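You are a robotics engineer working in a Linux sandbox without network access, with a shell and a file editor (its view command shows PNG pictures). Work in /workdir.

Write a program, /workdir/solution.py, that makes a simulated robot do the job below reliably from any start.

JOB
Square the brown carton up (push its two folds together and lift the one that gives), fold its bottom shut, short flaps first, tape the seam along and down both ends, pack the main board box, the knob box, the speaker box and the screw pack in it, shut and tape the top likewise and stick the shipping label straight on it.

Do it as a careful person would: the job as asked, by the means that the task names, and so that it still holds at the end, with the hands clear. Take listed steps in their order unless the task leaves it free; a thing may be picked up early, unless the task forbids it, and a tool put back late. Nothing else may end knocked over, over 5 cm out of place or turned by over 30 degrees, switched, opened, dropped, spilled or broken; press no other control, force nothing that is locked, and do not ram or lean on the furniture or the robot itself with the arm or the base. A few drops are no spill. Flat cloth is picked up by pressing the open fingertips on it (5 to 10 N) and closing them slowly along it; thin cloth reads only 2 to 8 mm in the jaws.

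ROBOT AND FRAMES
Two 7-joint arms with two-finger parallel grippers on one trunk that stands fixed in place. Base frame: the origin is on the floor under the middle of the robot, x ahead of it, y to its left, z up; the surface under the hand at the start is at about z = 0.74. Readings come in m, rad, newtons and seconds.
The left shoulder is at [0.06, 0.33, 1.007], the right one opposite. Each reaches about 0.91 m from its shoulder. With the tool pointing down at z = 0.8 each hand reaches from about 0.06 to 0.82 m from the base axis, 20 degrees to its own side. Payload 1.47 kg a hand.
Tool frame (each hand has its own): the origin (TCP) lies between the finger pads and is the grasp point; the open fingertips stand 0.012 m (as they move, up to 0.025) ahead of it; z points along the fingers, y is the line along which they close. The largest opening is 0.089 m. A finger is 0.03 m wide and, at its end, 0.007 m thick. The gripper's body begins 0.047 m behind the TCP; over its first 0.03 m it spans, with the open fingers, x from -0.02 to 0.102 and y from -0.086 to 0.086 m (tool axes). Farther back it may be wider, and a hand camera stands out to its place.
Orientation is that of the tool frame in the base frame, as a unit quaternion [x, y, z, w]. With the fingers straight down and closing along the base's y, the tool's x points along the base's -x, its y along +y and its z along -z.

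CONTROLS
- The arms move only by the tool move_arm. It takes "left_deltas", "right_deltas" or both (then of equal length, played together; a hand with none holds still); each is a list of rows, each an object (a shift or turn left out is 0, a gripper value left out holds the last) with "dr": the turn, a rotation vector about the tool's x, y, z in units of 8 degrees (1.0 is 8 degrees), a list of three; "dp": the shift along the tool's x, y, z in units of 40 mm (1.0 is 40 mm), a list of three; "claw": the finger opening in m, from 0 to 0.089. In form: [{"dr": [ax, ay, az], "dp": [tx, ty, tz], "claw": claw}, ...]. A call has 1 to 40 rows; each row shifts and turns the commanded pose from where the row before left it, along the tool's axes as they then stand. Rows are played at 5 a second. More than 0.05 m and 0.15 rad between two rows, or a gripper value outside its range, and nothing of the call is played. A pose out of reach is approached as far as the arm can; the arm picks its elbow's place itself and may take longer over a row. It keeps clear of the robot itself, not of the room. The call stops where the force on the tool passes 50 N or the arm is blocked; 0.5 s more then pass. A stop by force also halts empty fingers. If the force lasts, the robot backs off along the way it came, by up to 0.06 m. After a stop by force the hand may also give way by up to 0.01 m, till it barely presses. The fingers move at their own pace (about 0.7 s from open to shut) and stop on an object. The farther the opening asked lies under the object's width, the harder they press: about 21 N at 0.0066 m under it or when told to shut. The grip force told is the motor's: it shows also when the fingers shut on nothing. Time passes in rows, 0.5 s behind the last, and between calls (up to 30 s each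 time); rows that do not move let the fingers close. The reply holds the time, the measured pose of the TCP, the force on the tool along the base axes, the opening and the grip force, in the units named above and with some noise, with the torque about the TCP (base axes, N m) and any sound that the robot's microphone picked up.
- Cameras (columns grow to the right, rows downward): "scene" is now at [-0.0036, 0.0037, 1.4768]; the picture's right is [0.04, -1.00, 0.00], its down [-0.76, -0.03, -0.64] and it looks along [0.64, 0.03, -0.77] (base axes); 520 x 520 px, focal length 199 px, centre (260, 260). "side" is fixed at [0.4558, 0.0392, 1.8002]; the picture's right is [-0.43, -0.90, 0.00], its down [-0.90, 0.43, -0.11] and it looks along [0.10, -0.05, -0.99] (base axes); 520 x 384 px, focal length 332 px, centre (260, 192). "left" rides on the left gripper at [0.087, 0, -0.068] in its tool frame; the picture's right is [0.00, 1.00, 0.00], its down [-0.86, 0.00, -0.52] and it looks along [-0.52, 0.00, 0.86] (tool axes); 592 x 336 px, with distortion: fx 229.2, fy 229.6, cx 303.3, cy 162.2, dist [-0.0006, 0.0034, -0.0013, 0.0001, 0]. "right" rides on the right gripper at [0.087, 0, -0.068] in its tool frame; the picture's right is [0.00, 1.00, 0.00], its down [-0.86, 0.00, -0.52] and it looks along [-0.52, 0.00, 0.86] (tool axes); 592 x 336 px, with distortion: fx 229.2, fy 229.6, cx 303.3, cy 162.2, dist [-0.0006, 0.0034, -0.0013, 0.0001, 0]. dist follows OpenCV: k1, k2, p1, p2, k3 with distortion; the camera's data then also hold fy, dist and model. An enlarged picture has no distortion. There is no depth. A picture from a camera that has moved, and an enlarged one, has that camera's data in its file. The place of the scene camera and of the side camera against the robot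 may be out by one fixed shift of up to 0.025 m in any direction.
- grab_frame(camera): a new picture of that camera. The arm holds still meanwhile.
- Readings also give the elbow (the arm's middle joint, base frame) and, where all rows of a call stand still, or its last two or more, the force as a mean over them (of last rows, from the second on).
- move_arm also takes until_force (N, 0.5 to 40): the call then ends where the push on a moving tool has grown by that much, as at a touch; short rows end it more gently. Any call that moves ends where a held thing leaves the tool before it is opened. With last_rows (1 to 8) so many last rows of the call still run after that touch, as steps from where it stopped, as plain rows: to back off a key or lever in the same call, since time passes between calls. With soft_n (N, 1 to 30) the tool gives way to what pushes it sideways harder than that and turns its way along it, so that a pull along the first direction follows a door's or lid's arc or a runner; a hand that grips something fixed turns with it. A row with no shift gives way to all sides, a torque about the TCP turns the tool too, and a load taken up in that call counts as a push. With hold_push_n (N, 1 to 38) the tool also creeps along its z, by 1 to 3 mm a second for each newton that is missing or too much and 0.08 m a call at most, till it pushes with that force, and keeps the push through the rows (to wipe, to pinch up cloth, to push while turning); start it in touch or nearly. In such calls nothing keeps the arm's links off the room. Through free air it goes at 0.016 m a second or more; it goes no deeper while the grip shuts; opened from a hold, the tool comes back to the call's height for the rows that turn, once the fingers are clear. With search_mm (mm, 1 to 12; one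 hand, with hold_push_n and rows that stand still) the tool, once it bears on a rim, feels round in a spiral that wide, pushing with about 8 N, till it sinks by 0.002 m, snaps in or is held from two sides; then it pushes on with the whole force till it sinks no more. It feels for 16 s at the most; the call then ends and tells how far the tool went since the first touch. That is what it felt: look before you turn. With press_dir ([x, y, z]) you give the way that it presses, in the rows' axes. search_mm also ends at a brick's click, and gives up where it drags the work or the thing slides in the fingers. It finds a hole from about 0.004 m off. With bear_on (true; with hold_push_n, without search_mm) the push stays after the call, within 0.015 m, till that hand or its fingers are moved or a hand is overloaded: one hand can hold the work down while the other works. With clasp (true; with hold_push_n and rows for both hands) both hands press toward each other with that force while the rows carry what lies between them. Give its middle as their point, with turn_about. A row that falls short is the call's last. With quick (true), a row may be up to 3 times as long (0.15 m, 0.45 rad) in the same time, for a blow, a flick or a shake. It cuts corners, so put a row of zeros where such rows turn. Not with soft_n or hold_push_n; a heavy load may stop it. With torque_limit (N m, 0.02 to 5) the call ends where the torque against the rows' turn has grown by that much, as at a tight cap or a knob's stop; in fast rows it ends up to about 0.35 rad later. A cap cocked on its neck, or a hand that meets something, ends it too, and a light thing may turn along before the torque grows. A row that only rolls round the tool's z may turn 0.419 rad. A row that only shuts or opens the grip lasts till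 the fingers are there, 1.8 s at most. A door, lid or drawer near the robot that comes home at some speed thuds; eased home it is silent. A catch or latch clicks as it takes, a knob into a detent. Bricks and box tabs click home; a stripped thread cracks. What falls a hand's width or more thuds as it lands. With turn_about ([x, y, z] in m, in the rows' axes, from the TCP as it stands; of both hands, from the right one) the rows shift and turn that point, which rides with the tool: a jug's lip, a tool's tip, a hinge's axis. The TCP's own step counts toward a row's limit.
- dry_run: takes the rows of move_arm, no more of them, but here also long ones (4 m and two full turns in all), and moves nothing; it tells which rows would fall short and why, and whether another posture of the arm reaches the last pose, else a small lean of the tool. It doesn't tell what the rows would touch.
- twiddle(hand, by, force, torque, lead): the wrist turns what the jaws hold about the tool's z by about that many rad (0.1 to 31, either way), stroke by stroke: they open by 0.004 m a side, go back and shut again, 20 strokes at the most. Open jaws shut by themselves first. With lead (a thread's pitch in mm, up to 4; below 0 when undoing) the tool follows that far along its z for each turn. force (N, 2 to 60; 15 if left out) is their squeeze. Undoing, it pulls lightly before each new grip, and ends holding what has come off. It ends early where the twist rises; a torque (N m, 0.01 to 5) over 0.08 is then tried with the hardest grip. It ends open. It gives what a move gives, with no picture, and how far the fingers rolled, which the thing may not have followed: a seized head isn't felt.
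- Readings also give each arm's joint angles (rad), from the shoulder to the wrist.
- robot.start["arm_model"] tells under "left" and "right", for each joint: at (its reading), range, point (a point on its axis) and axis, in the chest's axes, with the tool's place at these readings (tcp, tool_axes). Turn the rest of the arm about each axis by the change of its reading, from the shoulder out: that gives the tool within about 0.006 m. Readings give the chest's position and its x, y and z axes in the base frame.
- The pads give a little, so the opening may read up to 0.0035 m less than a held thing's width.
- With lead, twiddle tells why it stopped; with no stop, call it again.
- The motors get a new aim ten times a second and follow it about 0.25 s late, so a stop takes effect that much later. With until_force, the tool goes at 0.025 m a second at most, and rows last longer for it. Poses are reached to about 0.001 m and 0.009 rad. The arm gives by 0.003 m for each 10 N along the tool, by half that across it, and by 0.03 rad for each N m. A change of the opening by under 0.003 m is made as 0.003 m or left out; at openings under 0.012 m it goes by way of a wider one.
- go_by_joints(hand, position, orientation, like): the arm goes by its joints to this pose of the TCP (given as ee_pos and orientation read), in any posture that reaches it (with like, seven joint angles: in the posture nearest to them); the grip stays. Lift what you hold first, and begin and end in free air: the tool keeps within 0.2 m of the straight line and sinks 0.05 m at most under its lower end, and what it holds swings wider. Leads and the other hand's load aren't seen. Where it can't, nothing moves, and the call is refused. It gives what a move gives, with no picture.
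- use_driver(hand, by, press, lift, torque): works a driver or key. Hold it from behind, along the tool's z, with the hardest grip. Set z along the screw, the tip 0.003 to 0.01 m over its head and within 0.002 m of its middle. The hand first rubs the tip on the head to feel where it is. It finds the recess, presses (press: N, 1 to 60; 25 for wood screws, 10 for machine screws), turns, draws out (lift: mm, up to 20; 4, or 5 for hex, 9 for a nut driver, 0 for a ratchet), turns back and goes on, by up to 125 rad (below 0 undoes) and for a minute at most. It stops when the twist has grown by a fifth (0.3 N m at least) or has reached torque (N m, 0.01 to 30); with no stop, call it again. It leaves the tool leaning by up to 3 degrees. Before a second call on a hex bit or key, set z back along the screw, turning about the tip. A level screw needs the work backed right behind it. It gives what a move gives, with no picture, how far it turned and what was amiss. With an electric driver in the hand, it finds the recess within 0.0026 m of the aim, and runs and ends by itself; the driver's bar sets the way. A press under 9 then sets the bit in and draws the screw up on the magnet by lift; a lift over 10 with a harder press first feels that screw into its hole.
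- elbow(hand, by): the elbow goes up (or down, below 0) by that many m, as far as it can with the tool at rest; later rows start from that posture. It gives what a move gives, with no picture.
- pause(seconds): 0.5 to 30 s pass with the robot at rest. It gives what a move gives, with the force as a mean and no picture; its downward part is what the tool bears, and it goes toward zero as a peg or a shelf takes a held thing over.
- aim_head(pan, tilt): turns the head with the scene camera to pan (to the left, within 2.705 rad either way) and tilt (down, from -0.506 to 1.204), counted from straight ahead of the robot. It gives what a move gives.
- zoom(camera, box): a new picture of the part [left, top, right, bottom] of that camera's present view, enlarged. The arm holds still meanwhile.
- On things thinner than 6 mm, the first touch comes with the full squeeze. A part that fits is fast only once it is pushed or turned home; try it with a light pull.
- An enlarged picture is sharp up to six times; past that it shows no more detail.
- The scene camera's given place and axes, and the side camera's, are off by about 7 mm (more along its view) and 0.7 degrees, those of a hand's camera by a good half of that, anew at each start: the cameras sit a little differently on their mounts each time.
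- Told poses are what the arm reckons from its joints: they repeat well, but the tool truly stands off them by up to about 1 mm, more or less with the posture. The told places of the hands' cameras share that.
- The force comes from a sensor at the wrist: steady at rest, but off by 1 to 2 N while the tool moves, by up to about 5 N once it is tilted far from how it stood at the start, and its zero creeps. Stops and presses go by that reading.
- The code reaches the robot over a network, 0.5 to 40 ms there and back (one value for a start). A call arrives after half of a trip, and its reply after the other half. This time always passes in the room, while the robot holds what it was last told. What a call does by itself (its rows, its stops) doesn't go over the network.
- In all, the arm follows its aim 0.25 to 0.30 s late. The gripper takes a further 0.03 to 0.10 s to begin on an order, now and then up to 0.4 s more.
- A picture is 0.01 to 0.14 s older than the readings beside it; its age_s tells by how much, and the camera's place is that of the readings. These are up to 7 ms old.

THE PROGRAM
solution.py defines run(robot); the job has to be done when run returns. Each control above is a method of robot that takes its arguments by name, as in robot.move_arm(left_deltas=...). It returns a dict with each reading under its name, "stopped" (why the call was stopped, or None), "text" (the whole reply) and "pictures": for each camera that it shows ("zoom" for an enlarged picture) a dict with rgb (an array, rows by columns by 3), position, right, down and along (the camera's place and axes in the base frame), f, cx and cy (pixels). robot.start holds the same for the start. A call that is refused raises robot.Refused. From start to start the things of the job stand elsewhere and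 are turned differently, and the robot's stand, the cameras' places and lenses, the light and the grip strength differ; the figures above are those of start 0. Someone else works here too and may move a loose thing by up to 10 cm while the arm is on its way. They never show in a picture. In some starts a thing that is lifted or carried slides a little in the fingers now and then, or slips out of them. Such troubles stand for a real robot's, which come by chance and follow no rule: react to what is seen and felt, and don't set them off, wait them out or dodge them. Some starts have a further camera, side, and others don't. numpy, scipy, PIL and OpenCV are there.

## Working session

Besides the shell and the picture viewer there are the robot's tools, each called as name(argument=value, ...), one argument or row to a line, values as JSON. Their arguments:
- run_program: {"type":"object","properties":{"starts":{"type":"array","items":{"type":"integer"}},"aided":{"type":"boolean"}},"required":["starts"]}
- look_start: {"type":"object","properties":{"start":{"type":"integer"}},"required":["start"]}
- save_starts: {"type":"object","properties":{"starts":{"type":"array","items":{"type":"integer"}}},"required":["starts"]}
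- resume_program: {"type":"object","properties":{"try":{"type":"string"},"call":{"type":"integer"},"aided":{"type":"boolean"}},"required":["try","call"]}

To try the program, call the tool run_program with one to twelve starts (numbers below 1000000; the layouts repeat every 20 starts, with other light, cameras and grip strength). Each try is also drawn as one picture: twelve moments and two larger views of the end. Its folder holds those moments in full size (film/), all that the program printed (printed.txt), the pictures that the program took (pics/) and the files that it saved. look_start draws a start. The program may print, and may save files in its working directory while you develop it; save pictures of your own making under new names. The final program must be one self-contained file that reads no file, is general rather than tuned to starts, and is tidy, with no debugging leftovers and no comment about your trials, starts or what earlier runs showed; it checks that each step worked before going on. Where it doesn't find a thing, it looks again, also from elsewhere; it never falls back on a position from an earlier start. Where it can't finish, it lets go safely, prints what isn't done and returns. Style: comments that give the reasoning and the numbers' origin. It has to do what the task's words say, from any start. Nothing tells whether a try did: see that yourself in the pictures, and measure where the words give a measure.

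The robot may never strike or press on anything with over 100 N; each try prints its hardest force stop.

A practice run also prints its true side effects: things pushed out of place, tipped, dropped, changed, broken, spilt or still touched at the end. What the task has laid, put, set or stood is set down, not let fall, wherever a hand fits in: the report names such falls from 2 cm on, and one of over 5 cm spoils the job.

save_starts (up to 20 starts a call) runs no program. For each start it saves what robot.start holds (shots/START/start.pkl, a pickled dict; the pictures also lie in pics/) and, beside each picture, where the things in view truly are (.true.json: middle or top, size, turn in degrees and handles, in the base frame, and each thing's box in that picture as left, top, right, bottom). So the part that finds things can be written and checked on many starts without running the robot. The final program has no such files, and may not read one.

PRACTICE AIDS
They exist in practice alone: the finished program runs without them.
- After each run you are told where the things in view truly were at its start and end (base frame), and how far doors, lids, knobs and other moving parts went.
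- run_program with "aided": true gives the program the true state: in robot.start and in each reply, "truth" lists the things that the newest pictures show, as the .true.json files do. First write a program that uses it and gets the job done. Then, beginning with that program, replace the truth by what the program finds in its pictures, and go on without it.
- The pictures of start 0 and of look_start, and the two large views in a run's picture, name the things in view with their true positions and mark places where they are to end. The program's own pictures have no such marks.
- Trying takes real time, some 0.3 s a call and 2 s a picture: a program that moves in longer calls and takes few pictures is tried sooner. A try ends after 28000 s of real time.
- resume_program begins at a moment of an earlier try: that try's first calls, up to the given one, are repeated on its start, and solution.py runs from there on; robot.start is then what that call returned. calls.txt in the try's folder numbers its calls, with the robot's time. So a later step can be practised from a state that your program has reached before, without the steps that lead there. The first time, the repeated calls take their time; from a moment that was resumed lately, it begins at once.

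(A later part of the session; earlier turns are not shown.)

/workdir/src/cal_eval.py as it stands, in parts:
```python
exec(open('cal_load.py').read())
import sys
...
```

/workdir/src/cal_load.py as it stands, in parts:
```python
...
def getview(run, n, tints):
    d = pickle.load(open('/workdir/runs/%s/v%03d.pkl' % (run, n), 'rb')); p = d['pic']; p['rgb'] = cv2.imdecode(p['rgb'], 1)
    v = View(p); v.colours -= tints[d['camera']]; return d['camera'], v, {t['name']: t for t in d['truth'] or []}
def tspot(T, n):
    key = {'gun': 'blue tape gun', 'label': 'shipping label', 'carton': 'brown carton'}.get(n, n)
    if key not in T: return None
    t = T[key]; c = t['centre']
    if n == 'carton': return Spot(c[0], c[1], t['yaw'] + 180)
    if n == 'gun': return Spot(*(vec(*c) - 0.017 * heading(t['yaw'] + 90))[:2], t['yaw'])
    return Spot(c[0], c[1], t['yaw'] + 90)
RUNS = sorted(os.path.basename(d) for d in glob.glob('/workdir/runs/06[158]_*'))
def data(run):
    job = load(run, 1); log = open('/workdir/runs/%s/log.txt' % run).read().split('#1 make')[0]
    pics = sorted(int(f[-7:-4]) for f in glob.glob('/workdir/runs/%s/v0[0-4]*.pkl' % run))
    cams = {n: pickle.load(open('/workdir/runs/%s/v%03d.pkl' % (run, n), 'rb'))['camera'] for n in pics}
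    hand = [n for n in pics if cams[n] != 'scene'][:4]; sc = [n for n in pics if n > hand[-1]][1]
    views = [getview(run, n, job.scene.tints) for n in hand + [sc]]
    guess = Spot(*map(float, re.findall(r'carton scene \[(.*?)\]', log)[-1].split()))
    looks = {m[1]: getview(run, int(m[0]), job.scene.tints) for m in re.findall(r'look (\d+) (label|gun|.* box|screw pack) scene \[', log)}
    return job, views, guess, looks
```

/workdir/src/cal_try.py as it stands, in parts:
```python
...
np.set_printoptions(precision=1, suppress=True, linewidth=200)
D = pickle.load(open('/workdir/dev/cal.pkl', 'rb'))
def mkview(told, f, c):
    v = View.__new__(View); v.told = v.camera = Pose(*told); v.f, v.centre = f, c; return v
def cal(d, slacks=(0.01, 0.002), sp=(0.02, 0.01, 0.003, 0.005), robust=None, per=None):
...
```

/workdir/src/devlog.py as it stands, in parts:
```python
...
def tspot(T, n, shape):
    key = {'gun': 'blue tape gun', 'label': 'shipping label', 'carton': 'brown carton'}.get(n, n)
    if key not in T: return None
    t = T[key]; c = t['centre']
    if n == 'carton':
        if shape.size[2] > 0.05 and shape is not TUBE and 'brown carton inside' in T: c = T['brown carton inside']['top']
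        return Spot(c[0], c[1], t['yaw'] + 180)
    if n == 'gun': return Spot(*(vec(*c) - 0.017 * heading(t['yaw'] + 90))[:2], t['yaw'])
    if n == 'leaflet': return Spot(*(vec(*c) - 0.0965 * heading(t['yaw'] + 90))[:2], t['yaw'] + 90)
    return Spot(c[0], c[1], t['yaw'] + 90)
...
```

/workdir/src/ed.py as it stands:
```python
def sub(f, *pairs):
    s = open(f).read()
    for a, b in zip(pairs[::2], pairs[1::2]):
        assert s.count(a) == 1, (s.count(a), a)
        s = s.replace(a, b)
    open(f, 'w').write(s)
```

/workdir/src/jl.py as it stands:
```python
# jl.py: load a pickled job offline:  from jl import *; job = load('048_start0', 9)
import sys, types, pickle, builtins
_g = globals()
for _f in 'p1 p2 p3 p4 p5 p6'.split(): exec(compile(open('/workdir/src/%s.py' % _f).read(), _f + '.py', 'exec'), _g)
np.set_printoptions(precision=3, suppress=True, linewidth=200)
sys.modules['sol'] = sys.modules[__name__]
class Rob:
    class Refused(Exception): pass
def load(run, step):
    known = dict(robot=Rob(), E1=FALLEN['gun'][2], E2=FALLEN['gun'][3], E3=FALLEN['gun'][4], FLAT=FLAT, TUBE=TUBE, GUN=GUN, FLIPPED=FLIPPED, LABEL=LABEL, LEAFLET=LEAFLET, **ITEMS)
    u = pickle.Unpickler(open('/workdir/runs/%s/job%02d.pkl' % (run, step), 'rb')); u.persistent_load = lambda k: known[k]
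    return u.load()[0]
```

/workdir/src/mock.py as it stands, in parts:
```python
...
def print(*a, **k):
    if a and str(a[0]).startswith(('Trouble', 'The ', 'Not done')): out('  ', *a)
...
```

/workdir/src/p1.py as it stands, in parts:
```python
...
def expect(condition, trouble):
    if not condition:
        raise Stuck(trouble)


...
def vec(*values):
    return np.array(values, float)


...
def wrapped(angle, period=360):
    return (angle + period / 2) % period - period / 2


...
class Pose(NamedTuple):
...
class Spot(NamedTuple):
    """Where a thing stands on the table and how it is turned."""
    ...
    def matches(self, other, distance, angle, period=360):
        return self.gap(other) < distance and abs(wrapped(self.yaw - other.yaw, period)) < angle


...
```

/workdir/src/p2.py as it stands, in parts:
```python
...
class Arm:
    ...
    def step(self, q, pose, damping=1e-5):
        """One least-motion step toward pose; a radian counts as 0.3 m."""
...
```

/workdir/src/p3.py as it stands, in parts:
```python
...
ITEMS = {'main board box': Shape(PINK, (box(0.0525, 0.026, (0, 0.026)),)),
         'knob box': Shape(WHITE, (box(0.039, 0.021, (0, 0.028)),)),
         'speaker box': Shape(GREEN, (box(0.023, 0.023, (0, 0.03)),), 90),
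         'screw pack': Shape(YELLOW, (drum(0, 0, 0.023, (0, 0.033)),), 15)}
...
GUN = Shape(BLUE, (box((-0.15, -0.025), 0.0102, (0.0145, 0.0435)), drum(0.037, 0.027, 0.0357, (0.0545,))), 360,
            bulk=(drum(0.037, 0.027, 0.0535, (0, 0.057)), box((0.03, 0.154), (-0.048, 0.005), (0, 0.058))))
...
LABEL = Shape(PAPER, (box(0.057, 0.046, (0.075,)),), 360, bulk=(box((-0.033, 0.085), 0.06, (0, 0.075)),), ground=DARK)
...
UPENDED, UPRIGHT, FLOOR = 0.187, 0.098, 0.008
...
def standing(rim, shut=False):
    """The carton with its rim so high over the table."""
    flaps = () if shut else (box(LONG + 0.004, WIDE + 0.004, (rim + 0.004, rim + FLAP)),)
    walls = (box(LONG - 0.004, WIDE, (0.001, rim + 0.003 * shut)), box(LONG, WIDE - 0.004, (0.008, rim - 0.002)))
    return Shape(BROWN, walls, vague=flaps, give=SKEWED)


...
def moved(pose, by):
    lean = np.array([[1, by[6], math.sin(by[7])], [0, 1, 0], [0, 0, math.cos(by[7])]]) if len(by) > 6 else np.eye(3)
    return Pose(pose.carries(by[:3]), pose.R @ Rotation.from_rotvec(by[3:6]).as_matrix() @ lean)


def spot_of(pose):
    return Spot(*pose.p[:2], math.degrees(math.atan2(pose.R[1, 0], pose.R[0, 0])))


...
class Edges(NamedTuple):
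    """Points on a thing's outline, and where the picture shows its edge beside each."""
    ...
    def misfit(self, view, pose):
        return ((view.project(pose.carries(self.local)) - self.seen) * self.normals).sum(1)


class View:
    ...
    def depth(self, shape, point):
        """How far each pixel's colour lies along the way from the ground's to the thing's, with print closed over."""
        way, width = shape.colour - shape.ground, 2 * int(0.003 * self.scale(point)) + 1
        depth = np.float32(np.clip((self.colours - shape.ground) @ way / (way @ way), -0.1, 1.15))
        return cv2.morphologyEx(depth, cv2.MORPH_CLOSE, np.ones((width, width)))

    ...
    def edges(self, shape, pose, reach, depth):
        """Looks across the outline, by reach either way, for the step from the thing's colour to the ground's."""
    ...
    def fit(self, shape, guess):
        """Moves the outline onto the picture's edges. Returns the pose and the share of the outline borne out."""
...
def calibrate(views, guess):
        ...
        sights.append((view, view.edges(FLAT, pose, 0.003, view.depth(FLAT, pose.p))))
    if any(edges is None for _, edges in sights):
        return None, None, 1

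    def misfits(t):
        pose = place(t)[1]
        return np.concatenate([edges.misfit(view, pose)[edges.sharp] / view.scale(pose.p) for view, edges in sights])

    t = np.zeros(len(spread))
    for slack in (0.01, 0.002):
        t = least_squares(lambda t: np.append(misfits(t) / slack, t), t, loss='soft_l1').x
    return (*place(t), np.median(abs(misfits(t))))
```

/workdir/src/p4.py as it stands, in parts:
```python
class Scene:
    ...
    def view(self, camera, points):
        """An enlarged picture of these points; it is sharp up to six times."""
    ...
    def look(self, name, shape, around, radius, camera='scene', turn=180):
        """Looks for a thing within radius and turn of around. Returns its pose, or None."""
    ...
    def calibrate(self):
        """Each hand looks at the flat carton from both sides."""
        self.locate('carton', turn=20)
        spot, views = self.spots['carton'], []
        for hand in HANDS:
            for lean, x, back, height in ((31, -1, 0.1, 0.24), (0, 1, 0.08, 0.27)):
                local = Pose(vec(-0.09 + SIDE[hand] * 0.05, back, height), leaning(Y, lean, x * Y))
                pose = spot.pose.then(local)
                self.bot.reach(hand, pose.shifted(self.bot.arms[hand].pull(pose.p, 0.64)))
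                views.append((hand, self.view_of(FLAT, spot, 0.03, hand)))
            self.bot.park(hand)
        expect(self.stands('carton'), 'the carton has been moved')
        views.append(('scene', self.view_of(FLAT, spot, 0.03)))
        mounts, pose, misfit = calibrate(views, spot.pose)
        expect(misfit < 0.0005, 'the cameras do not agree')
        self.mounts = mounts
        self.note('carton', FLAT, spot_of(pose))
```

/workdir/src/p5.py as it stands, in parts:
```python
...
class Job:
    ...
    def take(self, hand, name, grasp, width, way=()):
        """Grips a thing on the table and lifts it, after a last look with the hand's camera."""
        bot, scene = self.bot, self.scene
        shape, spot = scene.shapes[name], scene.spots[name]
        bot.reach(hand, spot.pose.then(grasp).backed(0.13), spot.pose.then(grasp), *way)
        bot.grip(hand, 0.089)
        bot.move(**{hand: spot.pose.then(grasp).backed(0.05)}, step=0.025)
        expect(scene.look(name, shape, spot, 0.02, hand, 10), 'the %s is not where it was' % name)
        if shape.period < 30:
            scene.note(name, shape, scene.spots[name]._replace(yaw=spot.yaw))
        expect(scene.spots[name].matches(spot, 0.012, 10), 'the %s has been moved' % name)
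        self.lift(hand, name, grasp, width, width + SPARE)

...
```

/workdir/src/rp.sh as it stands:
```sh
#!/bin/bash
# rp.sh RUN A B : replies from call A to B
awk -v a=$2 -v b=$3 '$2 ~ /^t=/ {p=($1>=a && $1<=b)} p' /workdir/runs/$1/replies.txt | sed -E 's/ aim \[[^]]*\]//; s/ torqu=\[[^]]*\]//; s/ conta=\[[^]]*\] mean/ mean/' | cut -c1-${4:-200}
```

```bash
cd /workdir/src; cat > cal_eval2.py <<'EOF'
exec(open('cal_load.py').read())
D = pickle.load(open('/workdir/dev/cal.pkl', 'rb'))
for run in RUNS:
    job = load(run, 1); log = open('/workdir/runs/%s/log.txt' % run).read(); more = []
    log = log.split('#1 make')[1]
    for n, name, cam, sp, share, err in re.findall(r'look (\d+) (carton|label|gun|[a-z ]* box|screw pack) (scene|left|right) \[(.*?)\] ([\d.]+) err (\S+ \S+ \S+)', log):
        if cam == 'scene' and name != 'carton': continue
        try: _, view, T = getview(run, int(n), job.scene.tints)
        except Exception: continue
        s = Spot(*map(float, sp.split())); view.camera = moved(view.told, job.scene.mounts[cam])
        if name == 'carton':
            if 'brown carton inside' not in T or T['brown carton']['tilt'] < 80 or sum(m[0] == 'carton' for m in more) > 5 and int(n) % 3: continue
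            shape = standing(UPENDED if T['brown carton']['centre'][2] > 0.85 else UPRIGHT)
            t = Spot(*T['brown carton inside']['top'][:2], T['brown carton']['yaw'])
            name = 'carton' + ('U' if T['brown carton']['centre'][2] > 0.85 else 'D')
        else:
            shape = {'label': LABEL, 'gun': GUN}.get(name) or ITEMS[name]; t = tspot(T, name)
            if t is None: continue
        pose, sh = view.fit(shape, s.pose)
        if sh < 0.6: continue
        e = view.edges(shape, pose, 0.003, view.depth(shape, pose.p))
        more.append((name, cam, tuple(view.told), view.f, view.centre, tuple(e), tuple(t), tuple(pose), shape.give))
    D[run]['more'] = more
pickle.dump(D, open('/workdir/dev/cal.pkl', 'wb'))
print([len(d['more']) for d in D.values()])
EOF
time OMP_NUM_THREADS=1 python3 cal_eval2.py
cat > cal_try3.py <<'EOF'
__name__ = 'x'
import sys, types; sys.modules['x'] = sys.modules['__main__']
exec(open('cal_try.py').read())
def ev2(label, **kw):
    E = {}
    for run, d in D.items():
        mounts = cal(d, **kw)[0]; own = {}
        for name, cam, told, f, c, e, t, p0, give in d['more']:
            v = mkview(told, f, c); v.camera = moved(v.told, mounts[cam]); e = Edges(*e); p0 = Pose(*p0)
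            by = least_squares(lambda b: np.append(e.misfit(v, moved(p0, b * give)) * e.sharp, b), np.zeros(8), loss='cauchy', max_nfev=12).x
            s = spot_of(moved(p0, by * give))
            key = name if name.startswith('carton') or name in ('gun', 'label') else 'item'
            own.setdefault(key, []).append(vec(s.x - t[0], s.y - t[1], wrapped(s.yaw - t[2], 90) / 1000 if key != 'item' else 0))
        for k, v in own.items(): E.setdefault(k, []).extend(v if k == 'item' else [np.median(v, 0)])
    print(label)
    for k, v in sorted(E.items()):
        v = np.array(v) * 1000; print('   %-8s n %3d mean %s sd %s max %s' % (k, len(v), v.mean(0), v.std(0), abs(v - v.mean(0)).max(0)), flush=True)
ev2('now')
ev2('4/0.3', slacks=(0.004,), robust=0.0003)
ev2('3/0.3', slacks=(0.003,), robust=0.0003)
ev2('5/1', slacks=(0.005,), robust=0.001)
EOF
time OMP_NUM_THREADS=1 python3 cal_try3.py
```

```text
[1, 33, 37, 37, 37, 22, 42, 35, 29, 22, 42, 35, 50, 40, 34, 41, 33, 46, 40, 45, 16, 37, 37, 42, 35, 16, 37, 35, 38, 34, 39, 39, 24, 43, 28, 41]
now
   cartonD  n  32 mean [-2.   0.3 -0.1] sd [1.9 1.2 0.5] max [5.  3.5 1.4]
   cartonU  n  35 mean [ 0.2 -0.1 -0.3] sd [1.5 1.2 0.5] max [3.5 4.6 1.8]
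   gun      n  35 mean [-0.6 -0.6 -0.1] sd [0.8 0.8 0.6] max [1.4 2.  2.2]
   item     n 186 mean [0.5 0.4 0. ] sd [1.1 1.  0. ] max [3.3 4.3 0. ]
   label    n  28 mean [ 0.7  0.4 -0. ] sd [1.  0.9 0.3] max [2.7 2.  0.6]
4/0.3
   cartonD  n  32 mean [-2.1  0.4 -0. ] sd [1.7 1.2 0.3] max [3.7 3.3 0.7]
   cartonU  n  35 mean [ 0.2  0.  -0.3] sd [1.5 1.2 0.2] max [3.5 3.5 0.5]
   gun      n  35 mean [-1.1 -1.  -0. ] sd [1.1 1.  0.3] max [2.5 2.6 0.8]
   item     n 186 mean [0.6 0.4 0. ] sd [1.3 1.3 0. ] max [3.5 3.9 0. ]
   label    n  28 mean [0.7 0.5 0. ] sd [1.1 1.1 0.2] max [2.6 2.4 0.4]
3/0.3
   cartonD  n  32 mean [-2.1  0.4 -0. ] sd [1.7 1.1 0.3] max [3.9 2.9 0.5]
   cartonU  n  35 mean [ 0.2  0.  -0.3] sd [1.5 1.1 0.2] max [3.3 3.1 0.5]
   gun      n  35 mean [-1.  -0.9 -0. ] sd [1.1 0.9 0.3] max [2.2 2.4 1. ]
   item     n 186 mean [0.6 0.4 0. ] sd [1.3 1.2 0. ] max [3.4 4.1 0. ]
   label    n  28 mean [0.7 0.5 0. ] sd [1.1 1.1 0.2] max [2.7 2.4 0.5]
5/1
   cartonD  n  32 mean [-2.1  0.4 -0. ] sd [1.8 1.1 0.2] max [4.2 2.9 0.5]
   cartonU  n  35 mean [ 0.2 -0.  -0.3] sd [1.5 1.1 0.2] max [3.3 3.1 0.5]
   gun      n  35 mean [-1.  -0.9 -0. ] sd [1.  0.9 0.3] max [2.1 2.3 1. ]
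   item     n 186 mean [0.6 0.4 0. ] sd [1.2 1.1 0. ] max [2.9 3.8 0. ]
   label    n  28 mean [0.7 0.4 0. ] sd [1.  1.1 0.2] max [2.6 2.3 0.4]
real	1m54.521s
user	1m52.347s
sys	0m1.638s

real	1m23.174s
user	1m22.915s
sys	0m0.233s
```

```bash
cd /workdir/src; python3 - <<'EOF'
import ed
ed.sub('p3.py', '''    t = np.zeros(len(spread))
    for slack in (0.01, 0.002):
        t = least_squares(lambda t: np.append(misfits(t) / slack, t), t, loss='soft_l1').x
    return''', '''    def weighed(t):
        """The points share the errors of the carton's model, so each counts as good to 3 mm only, stray ones for less."""
        off = misfits(t)
        return np.append(off / 0.003 / (1 + (off / 0.0003) ** 2) ** 0.25, t)

    t = least_squares(weighed, np.zeros(len(spread))).x
    return''')
ed.sub('p4.py', "expect(misfit < 0.0005,", "expect(misfit < 0.001,")
ed.sub('p5.py', "expect(scene.look(name, shape, spot, 0.02, hand, 10), 'the %s is not where it was' % name)", "expect(scene.look(name, shape, spot, 0.025, hand, 10), 'the %s is not where it was' % name)",
 "expect(scene.spots[name].matches(spot, 0.012, 10), 'the %s has been moved' % name)", "expect(scene.spots[name].matches(spot, 0.02, 10), 'the %s has been moved' % name)")
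EOF
cd ../runs; python3 - <<'EOF'
import glob, re, numpy as np
for f in sorted(glob.glob('06[158]_*/log.txt')):
    last = None; out = []; step = ''
    for l in open(f):
        if l.startswith('#'): step = l[:18].strip()
        m = re.match(r'\s+held (\d+) gun \[(.*?)\] tilt (\S+) (\S+) yaw (\S+)', l)
        if m:
            c = np.array(m[2].split(), float); ref = np.array([0, 17, 29.])
            if last is None or np.linalg.norm(c - last) > 3.5:
                if np.linalg.norm(c - ref) > 5 or last is not None: out.append('%s@%s %s t%s/%s' % (step[:4], m[1], (c - ref).round(0), m[3], m[4]))
            last = c
        if 'in hand' in l: out.append('<' + l.strip()[8:24] + '>')
        if 'Trouble' in l and 'gun' in l: out.append('T:' + l.strip()[-28:]); last = None
    print(f[:12], ' | '.join(out)[:900])
EOF
```

```text
061_start15/ 
061_start21/ <(array([1.4, 0.3> | <(array([1.6, 0.9> | <(array([2.1, 0.9> | <(array([1.9, 0.4>
061_start22/ <(array([0.6, 1. > | <(array([-18.5,  > | #9 p@220 [12. -4. -9.] t35/0 | #9 p@221 [ 21. -10. -19.] t23/1 | #19 @456 [-1.  0. -0.] t0/0 | <(array([0.2, 0.6> | <(array([3. , 1.4>
061_start25/ <(array([ 1.9, -0> | <(array([ 0.3, -0> | <(array([ 1.1, -0> | <(array([-0.3, -0> | <(array([0.6, 0.5>
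061_start26/ <(array([ 2. , -0> | <(array([1.8, 0.3> | <(array([ 2.3, -0> | <(array([1.5, 0.3>
061_start3/l <(array([ 1.6, -0> | <(array([ 2.2, -1> | <(array([ 0.6,  1> | <(array([ 2. , -1> | <(array([ 2.9, -2> | #8 t@368 [ 7. -0. -0.] t91/90 | #8 t@383 [5. 9. 0.] t91/90 | #8 t@384 [ 2. 17.  0.] t91/90 | #8 t@385 [14.  1. -1.] t92/90
061_start30/ <(array([ 1.1, -1> | <(array([ 1. , -2> | <(array([-0. , -1> | <(array([ 2.3, -2> | <(array([ 1.4, -1>
061_start31/ <(array([ 2.4, -0> | <(array([2.5, 1. > | <(array([ 2.2, -1> | #19 @493 [6. 0. 0.] t91/90 | <(array([ 7.6,  1>
061_start36/ <(array([ 1.7, -0> | <(array([ 2.5, -2> | <(array([-16.8,  > | #9 p@237 [ 9. -1. -8.] t30/0 | #9 p@238 [ 17.  -3. -19.] t15/1
061_start38/ <(array([ 2.6, -0> | <(array([1.9, 0.1>
061_start7/l <(array([1. , 0.1> | <(array([2. , 0.2> | <(array([ 1.4, -0> | <(array([ 1.4, -0> | <(array([2.2, 0.2>
061_start9/l <(array([ 1.3, -1> | <(array([ 1.6, -0> | #9 p@203 [ 3. -0. -4.] t4/0 | #9 p@205 [ 2. -0. -0.] t0/1 | <(array([ 0.4, -0> | <(array([ 1.1, -0>
065_start40/ #8 t@227 [ -2.  -0. -37.] t21/1 | <(array([ -8.2,  > | #8 t@232 [-2.  1. -2.] t110/107 | <(array([ 1.6, -0> | <(array([1.6, 0.5> | <(array([ 0.2, -0> | <(array([ 2. , -0> | <(array([1.4, 0.8> | #20 @665 [ 2.  1. -3.] t4/0
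065_start41/ <(array([ 1.2, -1> | <(array([ 0.4, -0> | <(array([ 1.4, -1> | <(array([ 0.4, -0>
065_start43/ <(array([ 2. , -1> | <(array([ 2.1, -0> | <(array([ 2.3, -0> | <(array([ 1.1, -0> | <(array([ 1.3, -1>
065_start46/ <(array([ 0.7,  2> | <(array([ 1.7, -0> | <(array([ 1.9, -0> | <(array([ 1.8, -0>
065_start49/ <(array([ 1.3, -0> | <(array([ 1.6, -0> | <(array([ 1.9, -0> | <(array([ 2. , -0>
065_start51/ <(array([ 1.3, -0> | <(array([ 0.7, -0> | #19 @505 [32.  0. 34.] t65/90 | <(array([36.5,  0> | #19 @518 [44.  0.  7.] t6/0 | #19 @539 [-0.  1. -0.] t0/0 | <(array([ 1.1, -0> | <(array([ 1.4, -0> | <(array([3.8, 0.9>
065_start53/ #8 t@195 [ -0.   1. -25.] t15/0 | #8 t@196 [  1.  -0. -19.] t94/90 | <(array([-11.7,  > | #8 t@200 [ 4.  1. -4.] t98/112 | #8 t@209 [  5.   0. -10.] t9/0 | #8 t@237 [-1.  0.  1.] t0/0 | <(array([ 0.9, -2> | <(array([ 1.6, -0> | <(array([ 2.2, -1> | <(array([ 1.1, -0>
065_start54/ <(array([ 2.2,  1> | <(array([2.8, 0.2> | <(array([ 1.3,  2> | <(array([ 2.3, -0>
065_start55/ <(array([ 0.1, -2> | #8 t@215 [1. 0. 1.] t1/0 | #8 t@217 [82.  1.  4.] t89/90 | <(array([-3. , -1> | #8 t@220 [ -13.    0. -120.] t89/17 | #8 t@233 [ 28.   2. -93.] t35/17 | #8 t@235 [  11.    1. -107.] t47/15 | #8 t@236 [ 28.   2. -92.] t33/18 | #8 t@237 [ -76.   -3. -129.] t28/74 | #8 t@239 [ -86.   -3. -127.] t32/74 | <(array([-27.5,  > | #8 t@241 [-112.    0.   -2.] t33/147
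065_start56/ <(array([2.1, 1.2> | <(array([ 1.7, -0> | <(array([ 0.9, -0> | <(array([ 2.2, -0> | <(array([ 1.4, -0>
065_start57/ <(array([ 0.7, -0> | <(array([-18.2,  > | #9 p@220 [ 9. -3. -8.] t38/0 | #9 p@221 [ 18.  -8. -18.] t25/0 | #19 @453 [-0.  1.  0.] t0/0 | <(array([ 0.7, -0> | <(array([2. , 0.1>
065_start58/ <(array([1.2, 1.4> | <(array([1.8, 0.9> | <(array([1. , 0.4> | <(array([1.6, 1.2>
068_start60/ <0.0 -0.0001 1.0> | <-0.0002 -0.0005 >
068_start62/ <-0.0003 -0.0011 > | #8 t@187 [ 6. -0. -1.] t92/90 | #8 t@199 [ 5.  8. -2.] t92/90 | #8 t@200 [ 9.  0. -1.] t92/90
068_start64/ <0.0008 0.0019 1.> | #9 p@203 [ 8.  0. -3.] t4/0 | #19 @424 [2. 0. 0.] t0/0 | <0.0011 0.0016 1.>
068_start65/ <0.0004 -0.0011 1> | <0.0014 -0.0003 1> | #19 @470 [ 5. -3.  3.] t89/90 | #19 @471 [3. 0. 4.] t89/90
068_start67/ <0.0017 -0.0007 1> | #9 p@239 [-35. -17.  16.] t90/0 | #9 p@240 [ 1. 20. 32.] t138/0 | #9 p@242 [ 8. 30. 22.] t136/0 | #9 p@260 [  4. -34.  -8.] t178/0 | #9 p@261 [  4. -34. -16.] t170/0 | #9 p@264 [  4. -34.  -6.] t179/1 | #9 p@276 [  3. -34. -17.] t80/90 | #9 p@282 [  0. -34. -13.] t77/94 | #9 p@287 [3. 1. 7.] t78/90 | #9 p@290 [10.  0.  2.] t4/8 | #19 @538 [ 2.  0. -0.] t0/0 | <0.0015 -0.0006 1> | #19 @577 [8. 0. 0.] t91/90
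068_start68/ <0.0007 0.0017 1.> | <0.0004 0.0015 1.>
068_start70/ <0.0007 -0.0008 1> | #8 t@203 [4. 0. 0.] t91/90 | #8 t@210 [10. -0. -1.] t92/90 | #19 @437 [ 0. -0.  1.] t0/0 | <0.0023 -0.0034 1> | <0.0007 -0.0013 0> | #19 @513 [7. 0. 0.] t91/90
068_start72/ <0.0009 -0.0005 1> | <0.0012 -0.0001 1>
068_start73/ <-0.0001 -0.0008 >
068_start74/ <-0.0003 -0.0009 > | <-0.0002 -0.0005 >
068_start75/ <-0.0017 -0.0011 >
068_start78/ <-0.0001 -0.0004 > | <0.0002 -0.0002 1>
```

```bash
cd /workdir/src; sed -n '/^#8/,$p' ../runs/068_start62/log.txt | grep -v REFUSED | cut -c1-150 | head -90; ./rp.sh 068_start62 182 204 170
```

```text
#8 tape the bottom: call 164 t=315 cpu=43
  look 166 gun scene [ 0.588 -0.58  16.238] 0.97 err -0.1 0.4 0.2 
  look 167 carton scene [  0.501  -0.168 184.065] 0.91 err -0.3 -0.3 0.1 ([0.508, -0.26, 0.879], 4.0, 90) bbf=52.9 btf=1.4 bw=90.9 fbf=52.1 lbf=88.2 l
   joints 168 left [ 0.4  0.6  1.   1.2 -0.7  1.5 -1.8] t=325
seam -0.0054241444926403926
  look 173 carton scene [  0.501  -0.169 183.864] 0.73 err -1.4 0.3 -0.1 ([0.508, -0.261, 0.879], 4.0, 90) bbf=90.3 btf=0.6 bw=90.8 fbf=90.3 ftf=1.5 l
  look 178 gun right [ 0.587 -0.581 16.015] 0.78 err -0.5 -0.2 0.0 
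    held 182 gun [-0.7 17.9 28.6] tilt 0 0 yaw -0
    held 183 gun [-0.9 17.6 28.2] tilt 90 90 yaw 0
    held 184 gun [-0.7 17.3 28.1] tilt 90 90 yaw 2
    held 185 gun [-0.8 17.2 28. ] tilt 90 90 yaw 2
    held 186 gun [-0.8 17.2 28. ] tilt 90 90 yaw 2
in hand -0.0003 -0.0011 1.0
    held 187 gun [ 6.1 16.9 27.7] tilt 92 90 yaw 12
    held 188 gun [ 6.1 17.5 27.8] tilt 92 90 yaw 12
   roll [-0.133 -0.062  9.   ] -0.3
    held 189 gun [ 5.9 17.1 27.2] tilt 92 90 yaw 12
   roll [-0.1302 -0.062   9.    ] -0.2
    held 190 gun [ 5.8 17.4 28. ] tilt 92 90 yaw 11
   roll [-0.1275 -0.062   9.    ] 1.3
    held 191 gun [ 5.5 17.1 27.5] tilt 92 90 yaw 10
   roll [-0.1247 -0.062   9.    ] 3.1
    held 192 gun [ 5.6 16.9 27.6] tilt 92 90 yaw 11
   roll [-0.1233 -0.062   9.    ] 3.6
    held 193 gun [ 6.  17.6 27.5] tilt 92 90 yaw 10
   roll [-0.1222 -0.0475  9.    ] 4.0
    held 194 gun [ 6.6 17.6 28. ] tilt 92 90 yaw 10
   roll [-0.1214 -0.033   9.    ] 4.0
    held 195 gun [ 5.7 17.8 27.5] tilt 92 90 yaw 10
   roll [-0.1206 -0.0185  9.    ] 4.5
    held 196 gun [ 5.6 17.1 27.6] tilt 92 90 yaw 10
   roll [-0.1202 -0.004   9.    ] 4.3
    held 197 gun [ 6.2 17.8 27.3] tilt 92 90 yaw 11
    held 198 gun [ 5.5 17.3 27.6] tilt 92 90 yaw 9
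   roll [-0.111  0.011  9.   ] 5.4
    held 199 gun [ 4.9 25.  27.3] tilt 92 90 yaw 4
   roll [-0.075   0.0105  4.5   ] 7.4
    held 200 gun [ 9.1 17.  27.7] tilt 92 90 yaw 25
   !! call 200 move_arm ['heard: snap']
TROUBLE call 200 the gun has caught on the carton run/tape/pin_and_roll/run_gun/bear/expect
    held 201 gun [ 9.5 16.7 27.1] tilt 92 90 yaw 24
    held 202 gun [ 9.5 16.7 27. ] tilt 92 90 yaw 24
   !! call 202 move_arm ['stopped in row 1 (left hand): the held thing left the tool; the commanded pose is now the measured one']
    held 203 gun [ 9.4 16.6 27. ] tilt 92 90 yaw 24
    held 204 gun [ 9.4 16.6 27.1] tilt 92 90 yaw 24
    held 205 gun [ 9.5 16.6 27.1] tilt 92 90 yaw 24
    held 206 gun [ 9.4 16.6 27.1] tilt 92 90 yaw 24
    held 207 gun [ 8.5 18.  30. ] tilt 1 0 yaw 0
   joints 207 right [-0.5  0.3  0.   1.7 -0.   1.2 -0.8] t=400
    held 208 gun [ 8.5 17.4 29.7] tilt 1 0 yaw -0
    held 209 gun [ 8.2 17.7 29.9] tilt 1 0 yaw -0
    held 210 gun [ 8.5 17.5 30.1] tilt 1 0 yaw -0
  look 216 carton scene [  0.504  -0.349 210.372] 0.94 err -43.3 76.6 1.4 ([0.526, -0.39, 0.742], 29.0, 0) bbf=89.3 btf=0.8 bw=90.8 fbf=89.4 ftf=1.2 l
  look 217 gun scene [ 0.604 -0.517 41.431] 0.71 err 8.0 60.8 25.4 
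  look 221 gun right [ 0.597 -0.578 17.36 ] 0.33 err 0.9 -0.5 1.4 
  look 223 carton scene [  0.505  -0.35  209.717] 0.98 err -42.2 76.1 0.7 ([0.526, -0.39, 0.742], 29.0, 0) bbf=89.3 btf=0.8 bw=90.8 fbf=89.4 ftf=1.2 l
   joints 224 left [-2.5  1.2  2.   2.3 -0.   1.3 -1.3] t=452
TROUBLE call 225 the right hand does not reach that far run/tape/pin_and_roll/bring_back/carry/approach/reach/expect
   joints 229 left [-0.1 -0.5 -0.3  2.1 -0.1  1.5 -0.3] t=464
  look 233 gun scene NONE 0.44  
  look 234 gun scene NONE 0.39  
   joints 235 right [ 0.9 -0.3 -1.3  2.2 -0.5  0.5  0.4] t=472
  look 238 gun right [ 0.596 -0.577 16.603] 1.00 err 0.1 -0.1 0.6 
   joints 239 right [-0.3 -0.5 -0.1  2.1 -0.1  1.5 -0.4] t=477
  look 240 carton scene [  0.505  -0.35  209.694] 0.99 err -42.3 76.1 0.7 ([0.526, -0.39, 0.742], 29.0, 0) bbf=89.3 btf=0.8 bw=90.8 fbf=89.4 ftf=1.2 l
   joints 241 left [ 0.1  0.5  1.2  2.1  0.8 -0.5 -1.1] t=481
TROUBLE call 241 the right hand does not reach that far run/tape/pin_and_roll/bring_back/carry/approach/reach/expect
   joints 245 left [-0.1 -0.5 -0.3  2.1 -0.1  1.5 -0.3] t=488
  look 249 gun scene NONE 0.44  
  look 250 gun scene NONE 0.41  
   joints 251 right [ 1.  -0.3 -1.3  2.2 -0.6  0.5  0.4] t=495
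  look 254 gun right [ 0.595 -0.577 16.656] 1.00 err -0.3 -0.1 0.7 
   joints 255 right [-0.3 -0.5 -0.1  2.1 -0.1  1.5 -0.4] t=500
  look 256 carton scene [  0.505  -0.35  209.684] 0.99 err -42.2 76.1 0.7 ([0.526, -0.39, 0.742], 29.0, 0) bbf=89.3 btf=0.8 bw=90.8 fbf=89.4 ftf=1.2 l
   joints 257 left [ 0.1  0.5  1.2  2.1  0.8 -0.5 -1.1] t=504
TROUBLE call 257 the right hand does not reach that far run/tape/pin_and_roll/bring_back/carry/approach/reach/expect
   joints 261 left [-0.1 -0.5 -0.3  2.1 -0.1  1.5 -0.3] t=510
  look 265 gun scene NONE 0.45  
  look 266 gun scene NONE 0.39  
   joints 267 right [ 1.  -0.3 -1.3  2.2 -0.6  0.5  0.4] t=517
  look 270 gun right [ 0.596 -0.577 16.64 ] 1.00 err 0.1 0.1 0.6 
   joints 271 right [-0.1 -0.5 -0.2  2.1 -0.1  1.5 -0.3] t=521
  look 272 carton scene [  0.505  -0.35  209.704] 0.99 err -42.2 76.1 0.7 ([0.526, -0.39, 0.742], 29.0, 0) bbf=89.3 btf=0.8 bw=90.8 fbf=89.4 ftf=1.2 l
   joints 273 left [ 0.1  0.5  1.2  2.1  0.8 -0.5 -1.1] t=526
TROUBLE call 273 the right hand does not reach that far run/tape/pin_and_roll/bring_back/carry/approach/reach/expect
   joints 277 left [-0.1 -0.5 -0.3  2.1 -0.1  1.5 -0.3] t=532
GAVE UP
END call 280 t=536 cpu=86 ([0.526, -0.39, 0.742], 29.0, 0) bbf=89.3 btf=0.8 bw=90.8 fbf=89.4 ftf=1.2 lbf=89.7 ltf=0.0 lw=89.2 rw=89.2
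182 t=347.6 pin_and_roll/take/lift/move {} 
    right ee_po=[0.5483, -0.5922, 0.8775] conta=[0.1, -0.6, -3.5] gripp=0.022 joint=[0.005, 0.433, -0.569, 1.812, 0.276, 0.981, -0.96] g=27.9
183 t=352.5 run_gun/reach/transit/move {} 
    right ee_po=[0.4873, -0.4495, 0.9144] conta=[0.0, -1.0, -3.4] gripp=0.022 joint=[-0.513, 0.852, -0.316, 1.531, 1.061, 2.238, -0.49] g=27.9
184 t=355.9 tape/pin_and_roll/run_gun/move {} 
    right ee_po=[0.6595, -0.3064, 1.0501] mean =[0.03, -0.85, -3.28] gripp=0.022 joint=[-0.274, 0.845, -0.208, 1.18, 1.484, 2.066, 0.909] g=27.8
185 t=356.9 tape/pin_and_roll/run_gun/gun_has_slid/view {'seconds': 0.5} 
    left ee_po=[0.4219, -0.1761, 0.9466] mean =[0.28, 0.21, 14.05] gripp=0.0732 joint=[0.346, 0.63, 0.909, 1.499, -0.73, 1.222, -1.682] g=6.0
    right ee_po=[0.6595, -0.3064, 1.05] mean =[-0.06, -1.02, -3.27] gripp=0.022 joint=[-0.274, 0.845, -0.206, 1.18, 1.484, 2.066, 0.909] g=27.9
187 t=359.0 tape/pin_and_roll/run_gun/move {} 
    right ee_po=[0.6498, -0.1687, 1.0489] conta=[0.1, -1.3, -2.9] gripp=0.022 joint=[-0.07, 0.654, -0.133, 1.484, 1.504, 1.817, 0.833] g=27.8
188 t=360.6 pin_and_roll/run_gun/bear/move {} 
    right ee_po=[0.6412, -0.1678, 1.0498] mean =[-0.23, -0.82, -3.31] gripp=0.022 joint=[-0.068, 0.625, -0.134, 1.525, 1.497, 1.817, 0.819] g=27.4
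189 t=361.9 pin_and_roll/run_gun/bear/move {} 
    right ee_po=[0.6387, -0.1684, 1.0497] mean =[-0.15, -0.8, -3.29] gripp=0.022 joint=[-0.068, 0.618, -0.134, 1.538, 1.496, 1.817, 0.813] g=27.9
190 t=363.3 pin_and_roll/run_gun/bear/move {} 
    right ee_po=[0.6362, -0.1685, 1.0494] mean =[1.33, -0.88, -3.25] gripp=0.022 joint=[-0.066, 0.607, -0.134, 1.555, 1.494, 1.813, 0.803] g=27.4
191 t=364.6 pin_and_roll/run_gun/bear/move {} 
    right ee_po=[0.6341, -0.1689, 1.05] mean =[3.16, -0.8, -3.25] gripp=0.022 joint=[-0.066, 0.597, -0.136, 1.569, 1.494, 1.812, 0.791] g=28.2
192 t=366.0 pin_and_roll/run_gun/bear/move {} 
    right ee_po=[0.6331, -0.1688, 1.05] mean =[3.66, -0.64, -2.85] gripp=0.022 joint=[-0.066, 0.593, -0.136, 1.574, 1.492, 1.812, 0.785] g=28.2
193 t=367.8 pin_and_roll/run_gun/bear/move {} 
    right ee_po=[0.6313, -0.1699, 1.0643] mean =[4.04, -0.62, -3.41] gripp=0.022 joint=[-0.07, 0.567, -0.134, 1.574, 1.494, 1.813, 0.806] g=27.8
194 t=369.5 pin_and_roll/run_gun/bear/move {} 
    right ee_po=[0.6312, -0.1694, 1.0789] mean =[4.04, -0.68, -3.66] gripp=0.022 joint=[-0.072, 0.546, -0.133, 1.569, 1.496, 1.813, 0.836] g=27.6
    heard: rip
195 t=371.3 pin_and_roll/run_gun/bear/move {} 
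    right ee_po=[0.6301, -0.1699, 1.0929] mean =[4.47, -0.51, -3.42] gripp=0.022 joint=[-0.075, 0.525, -0.129, 1.566, 1.499, 1.817, 0.857] g=28.0
    heard: rip
196 t=373.1 pin_and_roll/run_gun/bear/move {} 
    right ee_po=[0.6298, -0.1697, 1.1079] mean =[4.37, -0.87, -3.37] gripp=0.022 joint=[-0.042, 0.511, -0.175, 1.553, 1.518, 1.834, 0.887] g=27.7
    heard: rip
197 t=375.0 tape/pin_and_roll/run_gun/move {} 
    right ee_po=[0.6226, -0.1692, 1.1297] conta=[1.7, -0.7, -0.2] gripp=0.022 joint=[-0.045, 0.468, -0.171, 1.564, 1.518, 1.84, 0.935] g=27.3
198 t=376.6 pin_and_roll/run_gun/bear/move {} 
    right ee_po=[0.6211, -0.17, 1.1254] mean =[5.78, -0.33, 2.13] gripp=0.022 joint=[-0.045, 0.464, -0.171, 1.58, 1.518, 1.838, 0.895] g=27.8
    heard: rip
199 t=378.8 pin_and_roll/run_gun/bear/move {} 
    right ee_po=[0.6009, -0.1718, 1.1251] mean =[7.41, -0.69, 4.14] gripp=0.0272 joint=[-0.047, 0.4, -0.175, 1.674, 1.503, 1.843, 0.922] g=28.1
200 t=380.1 pin_and_roll/give_way/leave/move {} 
    right ee_po=[0.6033, -0.1708, 1.2208] conta=[-0.3, -1.1, -3.7] gripp=0.022 joint=[-0.065, 0.34, -0.157, 1.52, 1.539, 1.857, 1.199] g=27.8
    heard: snap
201 t=386.1 <module>/run/let_go/grip {} 
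    left ee_po=[0.4222, -0.1743, 0.9424] mean =[0.2, -0.64, 8.59] gripp=0.0836 joint=[0.344, 0.63, 0.906, 1.508, -0.731, 1.216, -1.677] g=2.4
202 t=386.9 let_go/give_way/leave/move {} stopped in row 1 (left hand): the held thing left the tool; the commanded pose is now the measured one
    left ee_po=[0.4156, -0.1737, 0.9663] conta=[-0.7, -0.5, 0.0] gripp=0.0812 joint=[0.349, 0.602, 0.92, 1.478, -0.703, 1.271, -1.693] g=0.1
203 t=387.7 let_go/give_way/leave/move {} 
    left ee_po=[0.4156, -0.1769, 0.9761] conta=[-0.4, -0.5, 0.0] gripp=0.0812 joint=[0.356, 0.6, 0.923, 1.454, -0.696, 1.285, -1.702] g=0.0
204 t=388.9 let_go/give_way/leave/move {} 
    left ee_po=[0.4155, -0.1763, 1.0396] conta=[-0.4, -0.3, -0.2] gripp=0.0812 joint=[0.4, 0.572, 0.93, 1.295, -0.656, 1.436, -1.761] g=0.0
```

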